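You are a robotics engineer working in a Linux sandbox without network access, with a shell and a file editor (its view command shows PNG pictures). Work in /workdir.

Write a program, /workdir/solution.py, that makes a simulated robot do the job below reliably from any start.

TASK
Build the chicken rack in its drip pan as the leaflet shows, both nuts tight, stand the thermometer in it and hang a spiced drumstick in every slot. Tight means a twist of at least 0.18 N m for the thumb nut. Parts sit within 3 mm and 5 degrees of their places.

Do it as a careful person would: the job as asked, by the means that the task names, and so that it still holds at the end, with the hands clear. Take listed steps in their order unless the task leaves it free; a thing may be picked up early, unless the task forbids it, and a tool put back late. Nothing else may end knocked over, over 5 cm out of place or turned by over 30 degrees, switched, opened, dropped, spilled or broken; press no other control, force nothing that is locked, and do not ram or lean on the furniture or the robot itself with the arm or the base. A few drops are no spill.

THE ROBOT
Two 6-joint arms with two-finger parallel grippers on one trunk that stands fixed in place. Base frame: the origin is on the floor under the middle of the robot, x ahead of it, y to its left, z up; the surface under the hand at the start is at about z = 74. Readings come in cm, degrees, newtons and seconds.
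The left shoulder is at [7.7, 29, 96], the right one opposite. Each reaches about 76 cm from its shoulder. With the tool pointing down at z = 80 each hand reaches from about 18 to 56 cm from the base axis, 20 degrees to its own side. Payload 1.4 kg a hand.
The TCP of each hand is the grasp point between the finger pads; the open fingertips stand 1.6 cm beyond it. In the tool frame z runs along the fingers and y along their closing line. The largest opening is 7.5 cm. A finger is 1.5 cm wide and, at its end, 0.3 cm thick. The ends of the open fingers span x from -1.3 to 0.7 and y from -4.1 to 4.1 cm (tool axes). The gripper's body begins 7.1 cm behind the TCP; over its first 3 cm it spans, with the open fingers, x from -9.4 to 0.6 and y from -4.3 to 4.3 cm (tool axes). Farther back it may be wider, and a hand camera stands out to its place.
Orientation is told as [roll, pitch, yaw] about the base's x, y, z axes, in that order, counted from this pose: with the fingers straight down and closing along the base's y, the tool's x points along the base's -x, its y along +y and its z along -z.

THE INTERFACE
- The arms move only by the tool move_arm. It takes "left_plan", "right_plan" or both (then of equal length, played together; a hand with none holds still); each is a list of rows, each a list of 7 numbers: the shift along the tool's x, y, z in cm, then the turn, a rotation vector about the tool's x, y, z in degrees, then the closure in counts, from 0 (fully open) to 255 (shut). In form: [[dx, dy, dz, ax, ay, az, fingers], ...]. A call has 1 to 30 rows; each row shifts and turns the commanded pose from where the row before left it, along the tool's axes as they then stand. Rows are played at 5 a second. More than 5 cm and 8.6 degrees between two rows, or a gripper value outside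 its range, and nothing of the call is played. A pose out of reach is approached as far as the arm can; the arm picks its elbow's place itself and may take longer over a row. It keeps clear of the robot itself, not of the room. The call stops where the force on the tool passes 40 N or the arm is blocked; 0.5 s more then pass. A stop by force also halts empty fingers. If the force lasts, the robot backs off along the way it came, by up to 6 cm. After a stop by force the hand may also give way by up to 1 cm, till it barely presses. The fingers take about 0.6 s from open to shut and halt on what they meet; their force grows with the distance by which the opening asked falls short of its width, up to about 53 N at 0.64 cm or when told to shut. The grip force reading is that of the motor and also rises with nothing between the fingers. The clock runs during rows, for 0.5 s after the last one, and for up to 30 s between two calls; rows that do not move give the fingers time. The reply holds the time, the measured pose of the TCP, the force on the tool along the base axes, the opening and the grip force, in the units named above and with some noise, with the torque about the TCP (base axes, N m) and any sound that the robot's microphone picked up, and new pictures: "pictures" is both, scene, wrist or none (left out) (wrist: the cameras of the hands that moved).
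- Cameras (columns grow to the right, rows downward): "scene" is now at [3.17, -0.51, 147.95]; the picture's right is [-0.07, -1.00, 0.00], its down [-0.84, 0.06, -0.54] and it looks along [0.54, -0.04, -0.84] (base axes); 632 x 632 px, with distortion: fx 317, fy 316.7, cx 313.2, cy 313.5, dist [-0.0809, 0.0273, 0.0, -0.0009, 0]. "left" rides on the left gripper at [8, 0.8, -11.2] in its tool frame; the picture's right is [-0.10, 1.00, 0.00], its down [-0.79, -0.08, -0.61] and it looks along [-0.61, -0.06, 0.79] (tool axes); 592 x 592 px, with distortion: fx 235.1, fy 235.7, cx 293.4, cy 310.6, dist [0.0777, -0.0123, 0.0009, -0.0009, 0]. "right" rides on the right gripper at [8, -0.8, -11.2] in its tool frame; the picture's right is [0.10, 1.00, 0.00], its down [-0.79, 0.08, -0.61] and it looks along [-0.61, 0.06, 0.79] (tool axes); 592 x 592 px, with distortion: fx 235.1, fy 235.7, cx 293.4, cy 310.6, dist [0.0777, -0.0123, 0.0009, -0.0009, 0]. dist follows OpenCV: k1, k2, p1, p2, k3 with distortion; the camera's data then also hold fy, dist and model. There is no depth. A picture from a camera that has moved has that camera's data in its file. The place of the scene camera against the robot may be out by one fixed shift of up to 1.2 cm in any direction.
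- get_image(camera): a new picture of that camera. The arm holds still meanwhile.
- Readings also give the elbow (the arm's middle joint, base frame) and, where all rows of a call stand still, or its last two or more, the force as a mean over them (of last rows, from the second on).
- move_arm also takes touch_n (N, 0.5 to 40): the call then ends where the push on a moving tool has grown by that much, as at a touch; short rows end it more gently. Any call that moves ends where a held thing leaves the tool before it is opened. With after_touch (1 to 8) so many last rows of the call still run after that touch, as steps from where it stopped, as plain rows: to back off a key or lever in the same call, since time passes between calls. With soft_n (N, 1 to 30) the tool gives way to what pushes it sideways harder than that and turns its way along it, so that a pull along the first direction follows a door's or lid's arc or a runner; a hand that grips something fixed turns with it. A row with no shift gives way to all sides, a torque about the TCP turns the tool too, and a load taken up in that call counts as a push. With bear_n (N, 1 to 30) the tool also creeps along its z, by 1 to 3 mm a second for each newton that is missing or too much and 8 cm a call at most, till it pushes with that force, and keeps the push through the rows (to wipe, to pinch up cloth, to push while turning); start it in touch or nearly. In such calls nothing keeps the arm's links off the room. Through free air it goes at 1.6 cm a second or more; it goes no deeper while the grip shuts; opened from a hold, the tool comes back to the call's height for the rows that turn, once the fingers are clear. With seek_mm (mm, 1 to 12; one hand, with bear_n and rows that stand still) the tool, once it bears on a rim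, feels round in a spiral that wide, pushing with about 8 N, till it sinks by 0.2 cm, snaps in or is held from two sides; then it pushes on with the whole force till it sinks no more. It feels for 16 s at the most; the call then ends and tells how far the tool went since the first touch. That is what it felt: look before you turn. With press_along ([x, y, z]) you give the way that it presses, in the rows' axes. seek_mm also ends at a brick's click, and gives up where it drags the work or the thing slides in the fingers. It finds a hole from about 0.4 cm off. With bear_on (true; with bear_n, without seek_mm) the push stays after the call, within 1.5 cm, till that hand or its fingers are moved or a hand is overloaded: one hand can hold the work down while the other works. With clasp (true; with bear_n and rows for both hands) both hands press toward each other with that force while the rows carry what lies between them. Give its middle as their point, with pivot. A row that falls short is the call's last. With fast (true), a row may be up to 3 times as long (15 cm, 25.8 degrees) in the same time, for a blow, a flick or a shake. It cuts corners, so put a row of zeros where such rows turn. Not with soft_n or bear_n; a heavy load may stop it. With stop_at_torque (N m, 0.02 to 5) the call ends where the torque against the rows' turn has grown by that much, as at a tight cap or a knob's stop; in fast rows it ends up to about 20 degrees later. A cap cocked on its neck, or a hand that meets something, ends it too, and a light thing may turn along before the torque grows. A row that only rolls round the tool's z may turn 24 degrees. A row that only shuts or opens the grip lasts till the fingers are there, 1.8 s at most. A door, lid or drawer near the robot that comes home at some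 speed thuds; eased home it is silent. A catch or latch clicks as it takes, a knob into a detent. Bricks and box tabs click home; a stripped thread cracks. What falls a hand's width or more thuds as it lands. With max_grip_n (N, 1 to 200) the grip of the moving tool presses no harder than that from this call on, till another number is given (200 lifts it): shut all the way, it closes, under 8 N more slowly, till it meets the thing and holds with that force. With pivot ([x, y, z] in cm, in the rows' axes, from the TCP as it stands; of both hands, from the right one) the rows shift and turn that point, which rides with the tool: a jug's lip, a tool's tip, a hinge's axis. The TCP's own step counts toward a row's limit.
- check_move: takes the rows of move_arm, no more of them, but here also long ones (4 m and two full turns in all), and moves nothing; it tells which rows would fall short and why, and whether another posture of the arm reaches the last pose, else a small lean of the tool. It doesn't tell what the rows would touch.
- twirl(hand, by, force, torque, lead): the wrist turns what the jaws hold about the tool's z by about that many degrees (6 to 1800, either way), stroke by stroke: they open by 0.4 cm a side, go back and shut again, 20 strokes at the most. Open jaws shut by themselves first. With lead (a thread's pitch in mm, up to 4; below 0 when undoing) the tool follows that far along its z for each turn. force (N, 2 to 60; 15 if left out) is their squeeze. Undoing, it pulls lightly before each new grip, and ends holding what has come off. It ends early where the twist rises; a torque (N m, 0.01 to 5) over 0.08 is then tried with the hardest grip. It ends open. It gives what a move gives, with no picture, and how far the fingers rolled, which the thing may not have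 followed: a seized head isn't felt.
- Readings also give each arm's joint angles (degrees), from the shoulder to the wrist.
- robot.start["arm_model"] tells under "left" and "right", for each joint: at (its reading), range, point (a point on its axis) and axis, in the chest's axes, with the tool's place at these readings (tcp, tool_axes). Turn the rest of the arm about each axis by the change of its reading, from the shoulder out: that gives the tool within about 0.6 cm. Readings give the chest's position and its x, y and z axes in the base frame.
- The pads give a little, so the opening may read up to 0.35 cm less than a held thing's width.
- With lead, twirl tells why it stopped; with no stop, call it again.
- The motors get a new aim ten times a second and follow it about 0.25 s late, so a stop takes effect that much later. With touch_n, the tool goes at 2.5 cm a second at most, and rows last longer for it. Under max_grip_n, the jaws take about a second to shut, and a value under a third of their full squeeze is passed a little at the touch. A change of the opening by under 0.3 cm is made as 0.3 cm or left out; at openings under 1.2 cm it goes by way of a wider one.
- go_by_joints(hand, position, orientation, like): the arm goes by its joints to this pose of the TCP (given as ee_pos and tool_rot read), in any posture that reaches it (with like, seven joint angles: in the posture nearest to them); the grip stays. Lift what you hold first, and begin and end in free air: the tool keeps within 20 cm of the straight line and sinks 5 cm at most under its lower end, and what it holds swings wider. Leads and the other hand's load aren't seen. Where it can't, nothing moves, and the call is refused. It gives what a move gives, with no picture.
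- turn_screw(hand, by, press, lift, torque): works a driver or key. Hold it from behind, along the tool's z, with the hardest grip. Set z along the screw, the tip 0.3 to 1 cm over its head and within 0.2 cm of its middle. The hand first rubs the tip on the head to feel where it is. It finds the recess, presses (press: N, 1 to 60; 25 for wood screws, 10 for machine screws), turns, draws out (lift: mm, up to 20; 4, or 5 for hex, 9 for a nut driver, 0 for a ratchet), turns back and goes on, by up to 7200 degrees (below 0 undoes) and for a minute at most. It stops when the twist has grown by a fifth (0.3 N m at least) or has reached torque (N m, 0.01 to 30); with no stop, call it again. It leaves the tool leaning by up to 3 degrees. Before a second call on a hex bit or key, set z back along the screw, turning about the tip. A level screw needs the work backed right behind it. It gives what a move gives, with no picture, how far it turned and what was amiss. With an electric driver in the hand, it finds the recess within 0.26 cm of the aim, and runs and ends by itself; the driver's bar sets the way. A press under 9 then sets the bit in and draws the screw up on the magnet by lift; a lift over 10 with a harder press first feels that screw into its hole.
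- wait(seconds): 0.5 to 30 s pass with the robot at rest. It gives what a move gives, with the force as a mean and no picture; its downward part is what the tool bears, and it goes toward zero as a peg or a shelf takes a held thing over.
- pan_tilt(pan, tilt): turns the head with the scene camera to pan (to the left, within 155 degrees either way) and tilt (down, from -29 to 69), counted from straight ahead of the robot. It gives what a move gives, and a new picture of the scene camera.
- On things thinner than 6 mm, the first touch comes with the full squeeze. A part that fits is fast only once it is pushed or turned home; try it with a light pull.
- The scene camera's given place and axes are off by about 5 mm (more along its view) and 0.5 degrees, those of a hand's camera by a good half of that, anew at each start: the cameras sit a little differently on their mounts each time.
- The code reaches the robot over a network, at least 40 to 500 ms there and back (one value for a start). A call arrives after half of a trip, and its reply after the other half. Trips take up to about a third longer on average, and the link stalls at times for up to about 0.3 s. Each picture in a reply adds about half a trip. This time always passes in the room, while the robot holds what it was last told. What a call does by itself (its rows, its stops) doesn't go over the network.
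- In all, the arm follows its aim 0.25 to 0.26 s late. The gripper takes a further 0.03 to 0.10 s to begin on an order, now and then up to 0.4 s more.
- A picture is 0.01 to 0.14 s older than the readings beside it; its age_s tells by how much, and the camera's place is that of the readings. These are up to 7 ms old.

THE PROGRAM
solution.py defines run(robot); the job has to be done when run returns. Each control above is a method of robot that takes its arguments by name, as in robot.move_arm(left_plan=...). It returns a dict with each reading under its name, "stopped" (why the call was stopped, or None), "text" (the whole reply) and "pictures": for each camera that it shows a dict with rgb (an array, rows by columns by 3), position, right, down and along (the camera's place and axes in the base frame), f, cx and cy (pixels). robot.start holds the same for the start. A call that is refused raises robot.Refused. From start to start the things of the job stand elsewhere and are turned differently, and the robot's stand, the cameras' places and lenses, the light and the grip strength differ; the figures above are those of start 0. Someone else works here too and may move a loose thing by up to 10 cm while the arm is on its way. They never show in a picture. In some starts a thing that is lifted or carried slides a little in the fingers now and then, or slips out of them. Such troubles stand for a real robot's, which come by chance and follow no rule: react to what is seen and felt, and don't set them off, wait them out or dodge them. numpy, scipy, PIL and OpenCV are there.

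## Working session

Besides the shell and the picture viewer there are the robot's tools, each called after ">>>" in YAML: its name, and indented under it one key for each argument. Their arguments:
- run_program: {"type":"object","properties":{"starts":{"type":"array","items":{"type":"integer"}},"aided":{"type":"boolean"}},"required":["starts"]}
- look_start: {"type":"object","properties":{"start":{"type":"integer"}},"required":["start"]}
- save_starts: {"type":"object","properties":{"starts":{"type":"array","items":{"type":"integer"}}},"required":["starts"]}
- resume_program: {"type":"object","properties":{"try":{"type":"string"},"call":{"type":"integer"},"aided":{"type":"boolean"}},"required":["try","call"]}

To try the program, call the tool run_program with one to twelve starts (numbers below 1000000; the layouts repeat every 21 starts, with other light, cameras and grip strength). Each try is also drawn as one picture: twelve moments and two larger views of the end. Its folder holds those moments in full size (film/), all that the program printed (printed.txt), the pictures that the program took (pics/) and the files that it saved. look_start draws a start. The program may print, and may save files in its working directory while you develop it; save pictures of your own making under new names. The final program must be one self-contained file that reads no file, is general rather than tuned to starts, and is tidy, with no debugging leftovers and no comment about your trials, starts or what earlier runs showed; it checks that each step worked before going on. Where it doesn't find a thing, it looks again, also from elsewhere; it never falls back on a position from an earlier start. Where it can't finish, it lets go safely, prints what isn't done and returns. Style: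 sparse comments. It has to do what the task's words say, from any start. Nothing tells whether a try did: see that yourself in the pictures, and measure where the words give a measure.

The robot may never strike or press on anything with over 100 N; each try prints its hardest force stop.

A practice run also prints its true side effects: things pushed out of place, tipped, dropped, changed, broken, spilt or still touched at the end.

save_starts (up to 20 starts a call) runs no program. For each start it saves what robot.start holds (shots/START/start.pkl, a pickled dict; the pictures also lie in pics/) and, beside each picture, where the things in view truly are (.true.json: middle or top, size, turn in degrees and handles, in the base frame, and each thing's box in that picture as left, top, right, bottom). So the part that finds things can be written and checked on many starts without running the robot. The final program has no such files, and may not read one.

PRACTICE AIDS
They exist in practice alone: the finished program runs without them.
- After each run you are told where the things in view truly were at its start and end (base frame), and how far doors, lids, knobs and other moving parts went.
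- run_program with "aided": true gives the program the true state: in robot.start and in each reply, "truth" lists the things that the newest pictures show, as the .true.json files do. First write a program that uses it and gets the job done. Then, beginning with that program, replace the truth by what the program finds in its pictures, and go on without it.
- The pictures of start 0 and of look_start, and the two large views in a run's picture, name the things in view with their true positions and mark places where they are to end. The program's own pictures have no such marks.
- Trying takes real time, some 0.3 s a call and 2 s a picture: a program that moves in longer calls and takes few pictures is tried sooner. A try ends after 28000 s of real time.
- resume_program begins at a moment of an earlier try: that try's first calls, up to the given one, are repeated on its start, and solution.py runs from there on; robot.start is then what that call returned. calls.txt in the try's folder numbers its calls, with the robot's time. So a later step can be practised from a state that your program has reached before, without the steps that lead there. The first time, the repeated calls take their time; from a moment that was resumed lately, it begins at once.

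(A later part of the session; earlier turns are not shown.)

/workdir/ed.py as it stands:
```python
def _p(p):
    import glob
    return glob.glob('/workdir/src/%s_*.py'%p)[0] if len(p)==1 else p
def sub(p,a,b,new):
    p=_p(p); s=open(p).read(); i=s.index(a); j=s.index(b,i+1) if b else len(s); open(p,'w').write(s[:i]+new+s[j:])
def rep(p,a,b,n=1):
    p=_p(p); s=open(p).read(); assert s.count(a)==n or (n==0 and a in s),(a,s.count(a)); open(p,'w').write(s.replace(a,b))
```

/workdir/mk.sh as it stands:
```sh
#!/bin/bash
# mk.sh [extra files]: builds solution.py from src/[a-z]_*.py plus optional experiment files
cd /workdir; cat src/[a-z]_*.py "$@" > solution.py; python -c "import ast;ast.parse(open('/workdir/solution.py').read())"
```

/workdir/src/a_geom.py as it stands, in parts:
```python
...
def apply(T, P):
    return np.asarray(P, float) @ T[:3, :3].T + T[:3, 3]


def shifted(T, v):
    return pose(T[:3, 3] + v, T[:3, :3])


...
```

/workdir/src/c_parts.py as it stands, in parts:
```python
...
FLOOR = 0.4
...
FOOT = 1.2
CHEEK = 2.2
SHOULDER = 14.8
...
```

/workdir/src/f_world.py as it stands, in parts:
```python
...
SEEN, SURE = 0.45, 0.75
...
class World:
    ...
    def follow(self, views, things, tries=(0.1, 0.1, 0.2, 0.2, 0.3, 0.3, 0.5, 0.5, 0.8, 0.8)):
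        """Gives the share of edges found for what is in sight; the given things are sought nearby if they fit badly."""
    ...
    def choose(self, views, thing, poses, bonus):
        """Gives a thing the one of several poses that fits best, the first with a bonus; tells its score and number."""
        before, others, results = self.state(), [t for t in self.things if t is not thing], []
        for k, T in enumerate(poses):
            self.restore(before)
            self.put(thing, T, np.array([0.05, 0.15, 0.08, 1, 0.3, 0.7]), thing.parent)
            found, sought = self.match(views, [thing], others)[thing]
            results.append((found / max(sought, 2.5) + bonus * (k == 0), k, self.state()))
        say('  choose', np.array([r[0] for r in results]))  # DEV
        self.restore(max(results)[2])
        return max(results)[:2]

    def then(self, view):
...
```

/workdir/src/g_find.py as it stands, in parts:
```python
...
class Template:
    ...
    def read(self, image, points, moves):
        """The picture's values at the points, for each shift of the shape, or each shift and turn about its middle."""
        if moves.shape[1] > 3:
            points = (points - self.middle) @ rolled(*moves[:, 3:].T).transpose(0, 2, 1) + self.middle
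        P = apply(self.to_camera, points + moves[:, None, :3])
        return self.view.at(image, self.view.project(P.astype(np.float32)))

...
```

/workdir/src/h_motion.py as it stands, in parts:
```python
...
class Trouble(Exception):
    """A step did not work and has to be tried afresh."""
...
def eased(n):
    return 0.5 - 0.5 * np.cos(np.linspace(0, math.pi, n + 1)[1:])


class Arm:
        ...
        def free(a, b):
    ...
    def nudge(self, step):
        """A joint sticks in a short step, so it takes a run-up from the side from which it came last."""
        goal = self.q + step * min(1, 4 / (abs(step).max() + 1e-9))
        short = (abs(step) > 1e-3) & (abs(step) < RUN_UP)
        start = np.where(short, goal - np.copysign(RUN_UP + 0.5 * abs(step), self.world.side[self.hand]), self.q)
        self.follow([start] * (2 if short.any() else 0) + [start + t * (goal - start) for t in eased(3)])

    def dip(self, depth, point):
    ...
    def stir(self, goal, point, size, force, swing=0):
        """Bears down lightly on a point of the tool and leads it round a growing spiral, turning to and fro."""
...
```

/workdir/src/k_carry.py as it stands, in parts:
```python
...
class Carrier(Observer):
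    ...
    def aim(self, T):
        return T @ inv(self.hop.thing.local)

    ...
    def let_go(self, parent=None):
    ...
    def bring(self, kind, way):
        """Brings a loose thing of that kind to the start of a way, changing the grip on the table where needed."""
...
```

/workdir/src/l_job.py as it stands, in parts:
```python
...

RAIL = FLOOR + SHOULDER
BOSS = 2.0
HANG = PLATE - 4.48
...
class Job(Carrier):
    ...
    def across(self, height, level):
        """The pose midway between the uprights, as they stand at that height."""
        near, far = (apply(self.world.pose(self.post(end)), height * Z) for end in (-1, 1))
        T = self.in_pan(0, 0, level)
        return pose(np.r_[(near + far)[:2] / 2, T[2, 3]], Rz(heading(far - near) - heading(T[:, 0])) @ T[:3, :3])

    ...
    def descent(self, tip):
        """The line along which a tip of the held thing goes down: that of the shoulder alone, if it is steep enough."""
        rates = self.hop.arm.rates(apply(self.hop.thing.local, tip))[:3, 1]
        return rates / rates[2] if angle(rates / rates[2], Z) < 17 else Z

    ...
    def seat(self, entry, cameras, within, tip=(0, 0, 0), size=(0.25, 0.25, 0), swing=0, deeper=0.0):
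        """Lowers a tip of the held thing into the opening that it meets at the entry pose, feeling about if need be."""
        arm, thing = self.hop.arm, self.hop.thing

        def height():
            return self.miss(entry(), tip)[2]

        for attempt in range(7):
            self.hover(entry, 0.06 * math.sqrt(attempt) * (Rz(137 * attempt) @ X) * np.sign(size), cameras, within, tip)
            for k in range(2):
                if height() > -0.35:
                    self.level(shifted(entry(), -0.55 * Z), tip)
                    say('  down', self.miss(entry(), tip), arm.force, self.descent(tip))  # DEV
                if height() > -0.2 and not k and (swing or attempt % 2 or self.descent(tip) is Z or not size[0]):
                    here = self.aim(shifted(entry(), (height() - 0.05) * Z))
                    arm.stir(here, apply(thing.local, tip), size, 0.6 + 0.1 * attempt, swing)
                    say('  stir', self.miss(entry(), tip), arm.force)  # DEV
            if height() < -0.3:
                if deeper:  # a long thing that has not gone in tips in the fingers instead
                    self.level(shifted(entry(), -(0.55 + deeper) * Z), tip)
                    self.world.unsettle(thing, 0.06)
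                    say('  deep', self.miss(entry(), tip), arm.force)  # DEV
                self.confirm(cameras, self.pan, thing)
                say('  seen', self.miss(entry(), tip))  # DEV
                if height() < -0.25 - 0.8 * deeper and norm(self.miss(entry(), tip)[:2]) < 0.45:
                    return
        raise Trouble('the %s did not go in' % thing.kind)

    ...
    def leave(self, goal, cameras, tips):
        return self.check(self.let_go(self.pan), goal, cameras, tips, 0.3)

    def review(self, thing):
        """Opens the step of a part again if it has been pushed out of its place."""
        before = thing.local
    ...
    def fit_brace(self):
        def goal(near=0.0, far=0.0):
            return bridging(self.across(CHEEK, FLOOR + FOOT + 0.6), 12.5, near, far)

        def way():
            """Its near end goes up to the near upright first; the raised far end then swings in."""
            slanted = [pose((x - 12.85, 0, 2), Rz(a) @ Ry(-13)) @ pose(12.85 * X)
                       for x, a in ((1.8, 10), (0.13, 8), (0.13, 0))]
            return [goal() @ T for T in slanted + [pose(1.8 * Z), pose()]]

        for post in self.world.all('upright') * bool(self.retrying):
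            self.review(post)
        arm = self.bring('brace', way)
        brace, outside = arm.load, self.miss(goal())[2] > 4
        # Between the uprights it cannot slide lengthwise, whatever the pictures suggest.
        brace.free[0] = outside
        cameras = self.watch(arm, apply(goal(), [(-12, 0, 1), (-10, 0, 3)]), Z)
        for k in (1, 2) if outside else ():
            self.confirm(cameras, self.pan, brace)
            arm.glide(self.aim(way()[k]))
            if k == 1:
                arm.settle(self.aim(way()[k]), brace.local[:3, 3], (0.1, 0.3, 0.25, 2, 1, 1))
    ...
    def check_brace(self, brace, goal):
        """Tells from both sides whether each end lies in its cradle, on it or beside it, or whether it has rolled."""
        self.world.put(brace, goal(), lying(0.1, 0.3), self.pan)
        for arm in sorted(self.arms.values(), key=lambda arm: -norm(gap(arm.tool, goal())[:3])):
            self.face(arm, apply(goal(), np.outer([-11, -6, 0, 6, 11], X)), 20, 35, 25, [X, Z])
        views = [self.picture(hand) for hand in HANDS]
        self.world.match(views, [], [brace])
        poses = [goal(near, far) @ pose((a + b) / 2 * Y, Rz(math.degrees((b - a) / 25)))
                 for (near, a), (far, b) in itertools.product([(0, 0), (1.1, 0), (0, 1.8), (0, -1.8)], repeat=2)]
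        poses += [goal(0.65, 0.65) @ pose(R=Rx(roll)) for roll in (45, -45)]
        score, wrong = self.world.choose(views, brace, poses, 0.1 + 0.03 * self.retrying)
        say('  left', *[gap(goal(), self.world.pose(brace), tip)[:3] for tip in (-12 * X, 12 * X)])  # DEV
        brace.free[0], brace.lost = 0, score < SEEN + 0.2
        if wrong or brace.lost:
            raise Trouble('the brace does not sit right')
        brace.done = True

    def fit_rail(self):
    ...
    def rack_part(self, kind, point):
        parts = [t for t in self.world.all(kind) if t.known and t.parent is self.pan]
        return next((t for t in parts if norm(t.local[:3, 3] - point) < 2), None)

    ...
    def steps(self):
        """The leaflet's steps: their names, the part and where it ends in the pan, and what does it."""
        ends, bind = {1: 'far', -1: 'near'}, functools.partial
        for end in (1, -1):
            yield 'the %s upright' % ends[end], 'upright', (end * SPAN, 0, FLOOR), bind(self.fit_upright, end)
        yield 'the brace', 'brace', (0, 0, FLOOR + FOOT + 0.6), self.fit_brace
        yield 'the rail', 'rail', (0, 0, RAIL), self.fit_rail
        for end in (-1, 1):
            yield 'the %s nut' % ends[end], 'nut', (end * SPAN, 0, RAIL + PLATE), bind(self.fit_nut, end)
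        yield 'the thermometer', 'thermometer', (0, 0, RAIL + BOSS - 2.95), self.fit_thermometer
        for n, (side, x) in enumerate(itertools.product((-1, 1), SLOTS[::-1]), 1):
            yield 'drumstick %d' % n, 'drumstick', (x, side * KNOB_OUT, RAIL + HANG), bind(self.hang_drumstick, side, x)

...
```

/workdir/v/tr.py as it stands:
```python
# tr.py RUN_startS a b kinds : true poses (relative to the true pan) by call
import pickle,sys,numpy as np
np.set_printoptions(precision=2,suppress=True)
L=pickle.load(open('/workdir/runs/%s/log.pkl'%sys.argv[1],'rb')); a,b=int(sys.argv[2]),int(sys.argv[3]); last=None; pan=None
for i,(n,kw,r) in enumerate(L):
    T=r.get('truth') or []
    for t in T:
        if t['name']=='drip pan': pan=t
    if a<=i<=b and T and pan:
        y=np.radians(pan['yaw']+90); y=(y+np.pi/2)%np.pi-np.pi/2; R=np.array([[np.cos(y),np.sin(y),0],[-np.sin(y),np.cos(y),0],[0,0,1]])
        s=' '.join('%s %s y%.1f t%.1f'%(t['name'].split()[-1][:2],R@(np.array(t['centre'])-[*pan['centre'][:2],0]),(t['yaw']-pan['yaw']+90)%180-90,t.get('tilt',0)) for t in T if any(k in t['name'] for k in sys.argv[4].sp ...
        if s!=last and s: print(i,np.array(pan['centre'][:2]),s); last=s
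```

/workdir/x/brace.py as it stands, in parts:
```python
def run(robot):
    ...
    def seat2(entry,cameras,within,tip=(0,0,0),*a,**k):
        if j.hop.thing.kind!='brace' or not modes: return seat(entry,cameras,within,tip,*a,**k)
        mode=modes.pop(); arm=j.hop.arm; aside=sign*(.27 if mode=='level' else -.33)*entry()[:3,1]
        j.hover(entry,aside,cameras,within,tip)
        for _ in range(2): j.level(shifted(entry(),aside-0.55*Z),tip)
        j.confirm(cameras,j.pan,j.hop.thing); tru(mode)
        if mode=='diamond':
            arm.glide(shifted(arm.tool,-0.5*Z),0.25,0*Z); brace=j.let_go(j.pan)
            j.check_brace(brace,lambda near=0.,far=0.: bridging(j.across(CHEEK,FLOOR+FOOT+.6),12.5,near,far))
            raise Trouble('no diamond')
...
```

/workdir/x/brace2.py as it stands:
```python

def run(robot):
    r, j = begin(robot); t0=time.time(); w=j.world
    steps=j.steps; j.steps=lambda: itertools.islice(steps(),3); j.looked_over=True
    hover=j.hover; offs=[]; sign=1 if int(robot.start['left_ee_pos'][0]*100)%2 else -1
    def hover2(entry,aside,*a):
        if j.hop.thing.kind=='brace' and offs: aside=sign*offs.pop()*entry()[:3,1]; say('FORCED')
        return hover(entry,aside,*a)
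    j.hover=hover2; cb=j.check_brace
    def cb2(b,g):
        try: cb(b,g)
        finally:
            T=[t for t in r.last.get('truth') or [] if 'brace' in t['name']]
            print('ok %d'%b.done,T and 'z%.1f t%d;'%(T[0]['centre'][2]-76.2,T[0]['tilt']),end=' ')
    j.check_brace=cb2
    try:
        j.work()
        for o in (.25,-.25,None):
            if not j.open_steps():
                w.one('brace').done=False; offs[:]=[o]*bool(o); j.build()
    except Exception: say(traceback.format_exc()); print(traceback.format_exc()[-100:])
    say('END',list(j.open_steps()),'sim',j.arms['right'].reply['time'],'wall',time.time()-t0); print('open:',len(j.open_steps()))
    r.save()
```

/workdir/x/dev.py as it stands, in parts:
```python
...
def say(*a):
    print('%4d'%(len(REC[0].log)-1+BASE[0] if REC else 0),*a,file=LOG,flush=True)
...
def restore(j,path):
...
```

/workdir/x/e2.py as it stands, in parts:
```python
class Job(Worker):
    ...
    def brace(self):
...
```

```bash
cd /workdir && python v/tr.py 046_start157 170 226 upright,brace | awk 'NR%2' | cut -c1-200 | sed 's/  */ /g'; python v/tr.py 046_start114 134 186 upright,brace | awk 'NR%2'| sed 's/  */ /g' | cut -c1-200; v/lg 046_start157 170 226 150 | grep see; v/lg 046_start114 134 186 150 | grep ' see '
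```

```text
170 [46.3 -1.9] up [13.42 -0. 82.6 ] y1.0 t0.0 up [-13.52 -0.09 82.6 ] y0.0 t0.0 br [-0.29 0.12 81. ] y0.0 t13.0
175 [46.3 -1.9] up [13.42 -0. 82.6 ] y1.0 t0.0 up [-13.52 -0.09 82.6 ] y0.0 t0.0 br [-0.09 0.11 77.8 ] y-1.0 t2.0
177 [46.3 -1.9] up [13.42 -0. 82.6 ] y1.0 t0.0 up [-13.52 -0.09 82.6 ] y0.0 t0.0 br [-0.18 0.41 77.5 ] y0.0 t1.0
183 [46.3 -1.9] up [13.42 -0. 82.6 ] y1.0 t0.0 up [-13.52 -0.09 82.6 ] y0.0 t0.0 br [-0.09 0.2 78.3 ] y0.0 t3.0
187 [46.3 -1.9] up [13.42 -0. 82.6 ] y1.0 t0.0 up [-13.52 -0.09 82.6 ] y0.0 t0.0 br [-0.09 0.2 77.8 ] y0.0 t2.0
192 [46.3 -1.9] up [13.32 0. 82.6 ] y1.0 t0.0 up [-13.52 -0.09 82.6 ] y0.0 t0.0 br [-0.09 0.11 78.3 ] y0.0 t3.0
196 [46.3 -1.9] up [13.32 0. 82.6 ] y1.0 t0.0 up [-13.52 -0.09 82.6 ] y0.0 t0.0 br [-0.1 0.01 77.9 ] y0.0 t3.0
198 [46.3 -1.9] up [13.32 0. 82.6 ] y1.0 t0.0 up [-13.52 -0.09 82.6 ] y0.0 t0.0 br [-0.09 0.11 77.9 ] y0.0 t3.0
201 [46.3 -1.9] up [13.32 0. 82.6 ] y1.0 t0.0 up [-13.52 -0.09 82.6 ] y0.0 t0.0 br [-0.09 0.2 78.5 ] y0.0 t3.0
203 [46.3 -1.9] up [13.32 0. 82.6 ] y1.0 t0.0 up [-13.52 -0.09 82.6 ] y0.0 t0.0 br [-0.08 0.3 77.9 ] y0.0 t3.0
205 [46.3 -1.9] up [13.32 0. 82.6 ] y1.0 t0.0 up [-13.52 -0.09 82.6 ] y0.0 t0.0 br [-0.09 0.2 78.5 ] y0.0 t3.0
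209 [46.3 -1.9] up [13.42 -0. 82.6 ] y0.0 t0.0 up [-13.52 -0.09 82.6 ] y0.0 t0.0 br [-0.09 0.2 77.9 ] y0.0 t3.0
212 [46.3 -1.9] up [13.42 -0. 82.6 ] y0.0 t0.0 up [-13.52 -0.09 82.6 ] y0.0 t0.0 br [-0.09 0.11 78.3 ] y0.0 t3.0
216 [46.3 -1.9] up [13.42 -0. 82.6 ] y0.0 t0.0 up [-13.52 -0.09 82.6 ] y0.0 t0.0 br [-0.18 0.31 77.9 ] y0.0 t3.0
218 [46.3 -1.9] up [13.42 -0. 82.6 ] y0.0 t0.0 up [-13.52 -0.09 82.6 ] y0.0 t0.0 br [-0.17 0.51 78.3 ] y0.0 t3.0
224 [46.3 -1.9] up [13.42 -0. 82.6 ] y0.0 t0.0 up [-13.52 -0.09 82.6 ] y0.0 t0.0 br [-0.18 0.31 78. ] y0.0 t3.0
226 [46.3 -1.9] up [13.42 -0. 82.6 ] y0.0 t0.0 up [-13.52 -0.09 82.6 ] y0.0 t0.0 br [-0.11 -0.09 77.9 ] y-1.0 t3.0
134 [46.1 -5.1] up [13.4 -0.07 82.6 ] y0.0 t0.0 up [-13.4 0.07 82.6 ] y0.0 t0.0 br [-0.1 0.1 78.2] y0.0 t3.0
138 [46.1 -5.1] up [13.4 -0.07 82.6 ] y0.0 t0.0 up [-13.4 0.07 82.6 ] y0.0 t0.0 br [-0.11 0.3 77.8 ] y0.0 t2.0
140 [46.1 -5.1] up [13.4 -0.07 82.6 ] y0.0 t0.0 up [-13.4 0.07 82.6 ] y0.0 t0.0 br [-0.1 -0. 77.6] y-1.0 t2.0
144 [46.1 -5.1] up [13.4 -0.07 82.6 ] y0.0 t0.0 up [-13.4 0.07 82.6 ] y0.0 t0.0 br [-0.11 0.3 78.7 ] y-1.0 t2.0
147 [46.1 -5.1] up [13.4 -0.07 82.6 ] y0.0 t0.0 up [-13.4 0.07 82.6 ] y0.0 t0.0 br [-0.1 0.2 77.7] y0.0 t2.0
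151 [46.1 -5.1] up [13.4 -0.07 82.6 ] y0.0 t0.0 up [-13.4 0.07 82.6 ] y0.0 t0.0 br [-0.1 -0. 78.6] y-1.0 t2.0
155 [46.1 -5.1] up [13.4 -0.07 82.6 ] y0.0 t0.0 up [-13.4 0.07 82.6 ] y0.0 t0.0 br [-0.1 -0. 77.8] y-1.0 t2.0
157 [46.1 -5.1] up [13.4 -0.07 82.6 ] y0.0 t0.0 up [-13.4 0.07 82.6 ] y0.0 t0.0 br [-0.1 0.1 77.5] y-1.0 t1.0
163 [46.1 -5.1] up [13.4 -0.07 82.6 ] y0.0 t0.0 up [-13.4 0.07 82.6 ] y0.0 t0.0 br [-0.1 0.2 78.6] y-1.0 t3.0
165 [46.1 -5.1] up [13.4 -0.07 82.6 ] y0.0 t0.0 up [-13.4 0.07 82.6 ] y0.0 t0.0 br [-0.1 0.2 77.9] y0.0 t3.0
167 [46.1 -5.1] up [13.4 -0.07 82.6 ] y0.0 t0.0 up [-13.4 0.07 82.6 ] y0.0 t0.0 br [-0.1 -0. 78.4] y-1.0 t3.0
171 [46.1 -5.1] up [13.4 -0.07 82.6 ] y0.0 t0.0 up [-13.4 0.07 82.6 ] y0.0 t0.0 br [-0.11 0.3 77.9 ] y0.0 t3.0
173 [46.1 -5.1] up [13.4 -0.07 82.6 ] y0.0 t0.0 up [-13.5 0.06 82.6 ] y0.0 t0.0 br [-0.1 0.1 78.3] y0.0 t3.0
177 [46.1 -5.1] up [13.4 -0.07 82.6 ] y0.0 t0.0 up [-13.5 0.16 82.6 ] y0.0 t0.0 br [-0.1 0.2 77.2] y0.0 t2.0
181 [46.1 -5.1] up [13.4 -0.07 82.6 ] y0.0 t0.0 up [-13.4 0.17 82.6 ] y0.0 t0.0 br [-0.11 0.3 78.3 ] y0.0 t3.0
185 [46.1 -5.1] up [13.4 -0.07 82.6 ] y0.0 t0.0 up [-13.5 0.16 82.6 ] y0.0 t0.0 br [-0.11 0.4 77.8 ] y-1.0 t2.0
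 170 see lr 0.10 0.03 | pa 0.92 0.01/0.0 | br 0.81 0.00/0.2 [0.06 -0.02 0.05]
 173 see lr 0.10 0.04 | pa 0.89 0.01/0.0 | br 0.93 0.01/0.2 [0.04 -0. 0.]
 179 see lr 0.12 0.04 | pa 0.88 0.01/0.0 | br 0.83 0.26/2.1 [0.11 -0.02 -0.03]
 179 seen [-0.06 0.26 -0.01 0.5 2.2 0.15]
 182 see lr 0.14 0.04 | pa 0.88 0.00/0.0 | br 0.94 0.01/0.2 [0.04 0. -0.01]
 185 see lr 0.03 0.03 | pa 0.88 0.01/0.0 | br 0.81 0.01/0.1 [0.05 0.01 -0.]
 191 see lr 0.06 0.03 | pa 0.87 0.02/0.0 | br 0.82 0.14/1.5 [0.03 0.03 -0.02]
 191 seen [-0.03 0.04 0.04 -0.07 1.41 -0.04]
 194 see lr 0.12 0.03 | pa 0.89 0.00/0.0 | br 0.90 0.02/0.2 [0.03 -0.01 -0.01]
 201 see lr 0.05 0.04 | pa 0.89 0.00/0.0 | br 0.78 0.01/0.1 [0.04 0. -0.06]
 207 see lr 0.08 0.02 | pa 0.88 0.01/0.0 | br 0.93 0.03/0.3 [-0. 0. 0.04]
 214 see lr 0.08 0.04 | pa 0.87 0.01/0.0 | br 0.81 0.02/0.2 [0.03 0.02 -0.05]
 220 see lr 0.07 0.02 | pa 0.88 0.00/0.0 | br 0.97 0.03/0.3 [0.12 -0.01 0.01]
 223 see lr 0.06 0.02 | pa 0.88 0.01/0.0 | br 0.94 0.00/0.1 [0.12 0.05 0.01]
 136 see lr 0.05 0.02 | pa 0.86 0.00/0.0 | br 0.83 0.01/0.1 [0.03 0. 0.02]
 142 see lr 0.10 0.01 | pa 0.87 0.01/0.0 | br 0.77 0.03/0.5 [0.06 -0.04 -0.21]
 145 see lr 0.08 0.02 | pa 0.87 0.01/0.0 | br 0.81 0.01/0.2 [0.05 -0.08 -0.25]
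 150 see lr 0.06 0.02 | pa 0.88 0.01/0.0 | br 0.79 0.03/0.4 [0.07 -0.12 -0.22]
 153 see lr 0.10 0.02 | pa 0.87 0.01/0.0 | br 1.00 0.20/1.0 [0.04 -0.09 -0.01]
 159 see lr 0.10 0.02 | pa 0.88 0.01/0.0 | br 0.84 0.04/0.8 [0.07 -0.07 -0.27]
 162 see lr 0.10 0.01 | pa 0.89 0.01/0.0 | br 0.87 0.24/1.3 [0.02 -0.02 0.05]
 169 see lr 0.12 0.01 | pa 0.86 0.01/0.0 | br 0.83 0.04/0.2 [0.04 -0.03 -0.01]
 175 see lr 0.05 0.02 | pa 0.88 0.00/0.0 | br 0.76 0.02/0.1 [0.05 -0.09 0.03]
 180 see lr 0.17 0.02 | pa 0.87 0.00/0.0 | br 0.89 0.15/1.3 [0.04 0. 0.02]
 183 see lr 0.06 0.02 | pa 0.90 0.00/0.0 | br 0.84 0.02/0.2 [0.09 -0.07 0.07]
```

```bash
cd /workdir && cp -r src old/r46 && cat > /tmp/e.py <<'E'
exec(open('/workdir/ed.py').read())
rep('f', """            results.append((found / max(sought, 2.5) + bonus * (k == 0), k, self.state()))
        say('  choose', np.array([r[0] for r in results]))  # DEV
        self.restore(max(results)[2])
        return max(results)[:2]
""", """            results.append((found / max(sought, 2.5), k, self.state()))
        say('  choose', np.array([r[0] for r in results]))  # DEV
        score, k, state = max(results, key=lambda result: result[0] + bonus * (result[1] == 0))
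        self.restore(state)
        return score, k
""")
rep('l', "poses, 0.1 + 0.03 * self.retrying)", "poses, 0.22 + 0.015 * self.retrying)")
rep('l', """        brace.free[0], brace.lost = 0, score < SEEN + 0.2
        if wrong or brace.lost:
            raise Trouble('the brace does not sit right')
        brace.done = True
""", """        brace.free[0], brace.lost = 0, score < SEEN + (0.2 if wrong else 0.1 - 0.03 * self.retrying)
        if brace.lost:
            raise Trouble('the brace is not where it was')
        brace.done = not wrong
        return brace.done
""")
rep('l', """        self.let_go(self.pan)
        self.check_brace(brace, goal)
""", """        self.let_go(self.pan)
        if not self.check_brace(brace, goal):
            raise Trouble('the brace does not sit right')
""")
rep('l', """        arm = self.bring('brace', way)
""", """        brace = self.rack_part('brace', (0, 0, CRADLE))
        if brace and self.retrying in (2, 4, 6) and self.check_brace(brace, goal):
            return
        arm = self.bring('brace', way)
""")
rep('l', "self.across(CHEEK, FLOOR + FOOT + 0.6)", "self.across(CHEEK, CRADLE)")
rep('l', "(0, 0, FLOOR + FOOT + 0.6), self.fit_brace", "(0, 0, CRADLE), self.fit_brace")
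rep('l', "RAIL = FLOOR + SHOULDER\n", "CRADLE = FLOOR + FOOT + 0.6\nRAIL = FLOOR + SHOULDER\n")
rep('l', """                if height() > -0.2 and not k and (swing or attempt % 2 or self.descent(tip) is Z or not size[0]):
                    here = self.aim(shifted(entry(), (height() - 0.05) * Z))
                    arm.stir(here, apply(thing.local, tip), size, 0.6 + 0.1 * attempt, swing)
""", """                blocked = height() > -0.2 - deeper * bool(attempt)
                if blocked and not k and (swing or attempt % 2 or self.descent(tip) is Z or not size[0]):
                    here, wide = self.aim(shifted(entry(), (height() - 0.05) * Z)), np.array(size) * (1 + attempt / 12)
                    arm.stir(here, apply(thing.local, tip), wide, 0.6 + 0.1 * attempt, swing)
""")
rep('h', """        self.follow([start] * (2 if short.any() else 0) + [start + t * (goal - start) for t in eased(3)])
""", """        back = [self.q + t * (start - self.q) for t in (*eased(4), 1)] if short.any() else []
        self.follow(back + [start + t * (goal - start) for t in eased(3)])
""")
E
python /tmp/e.py && sed -i 's/        try: cb(b,g)/        try: return cb(b,g)/' x/brace.py x/brace2.py && sed -i 's/            j.check_brace(brace,lambda/            assert not j.check_brace(brace,lambda/; s/FLOOR+FOOT+.6),12.5,near,far))$/FLOOR+FOOT+.6),12.5,near,far)), "no diamond"/; s/raise Trouble(.no diamond.)/raise Trouble("forced diamond")/' x/brace.py && ./mk.sh x/dev.py x/brace2.py && grep -n "assert\|forced" x/brace.py
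```

```text
18:            assert not j.check_brace(brace,lambda near=0.,far=0.: bridging(j.across(CHEEK,FLOOR+FOOT+.6),12.5,near,far)), "no diamond"
19:            raise Trouble("forced diamond")
```

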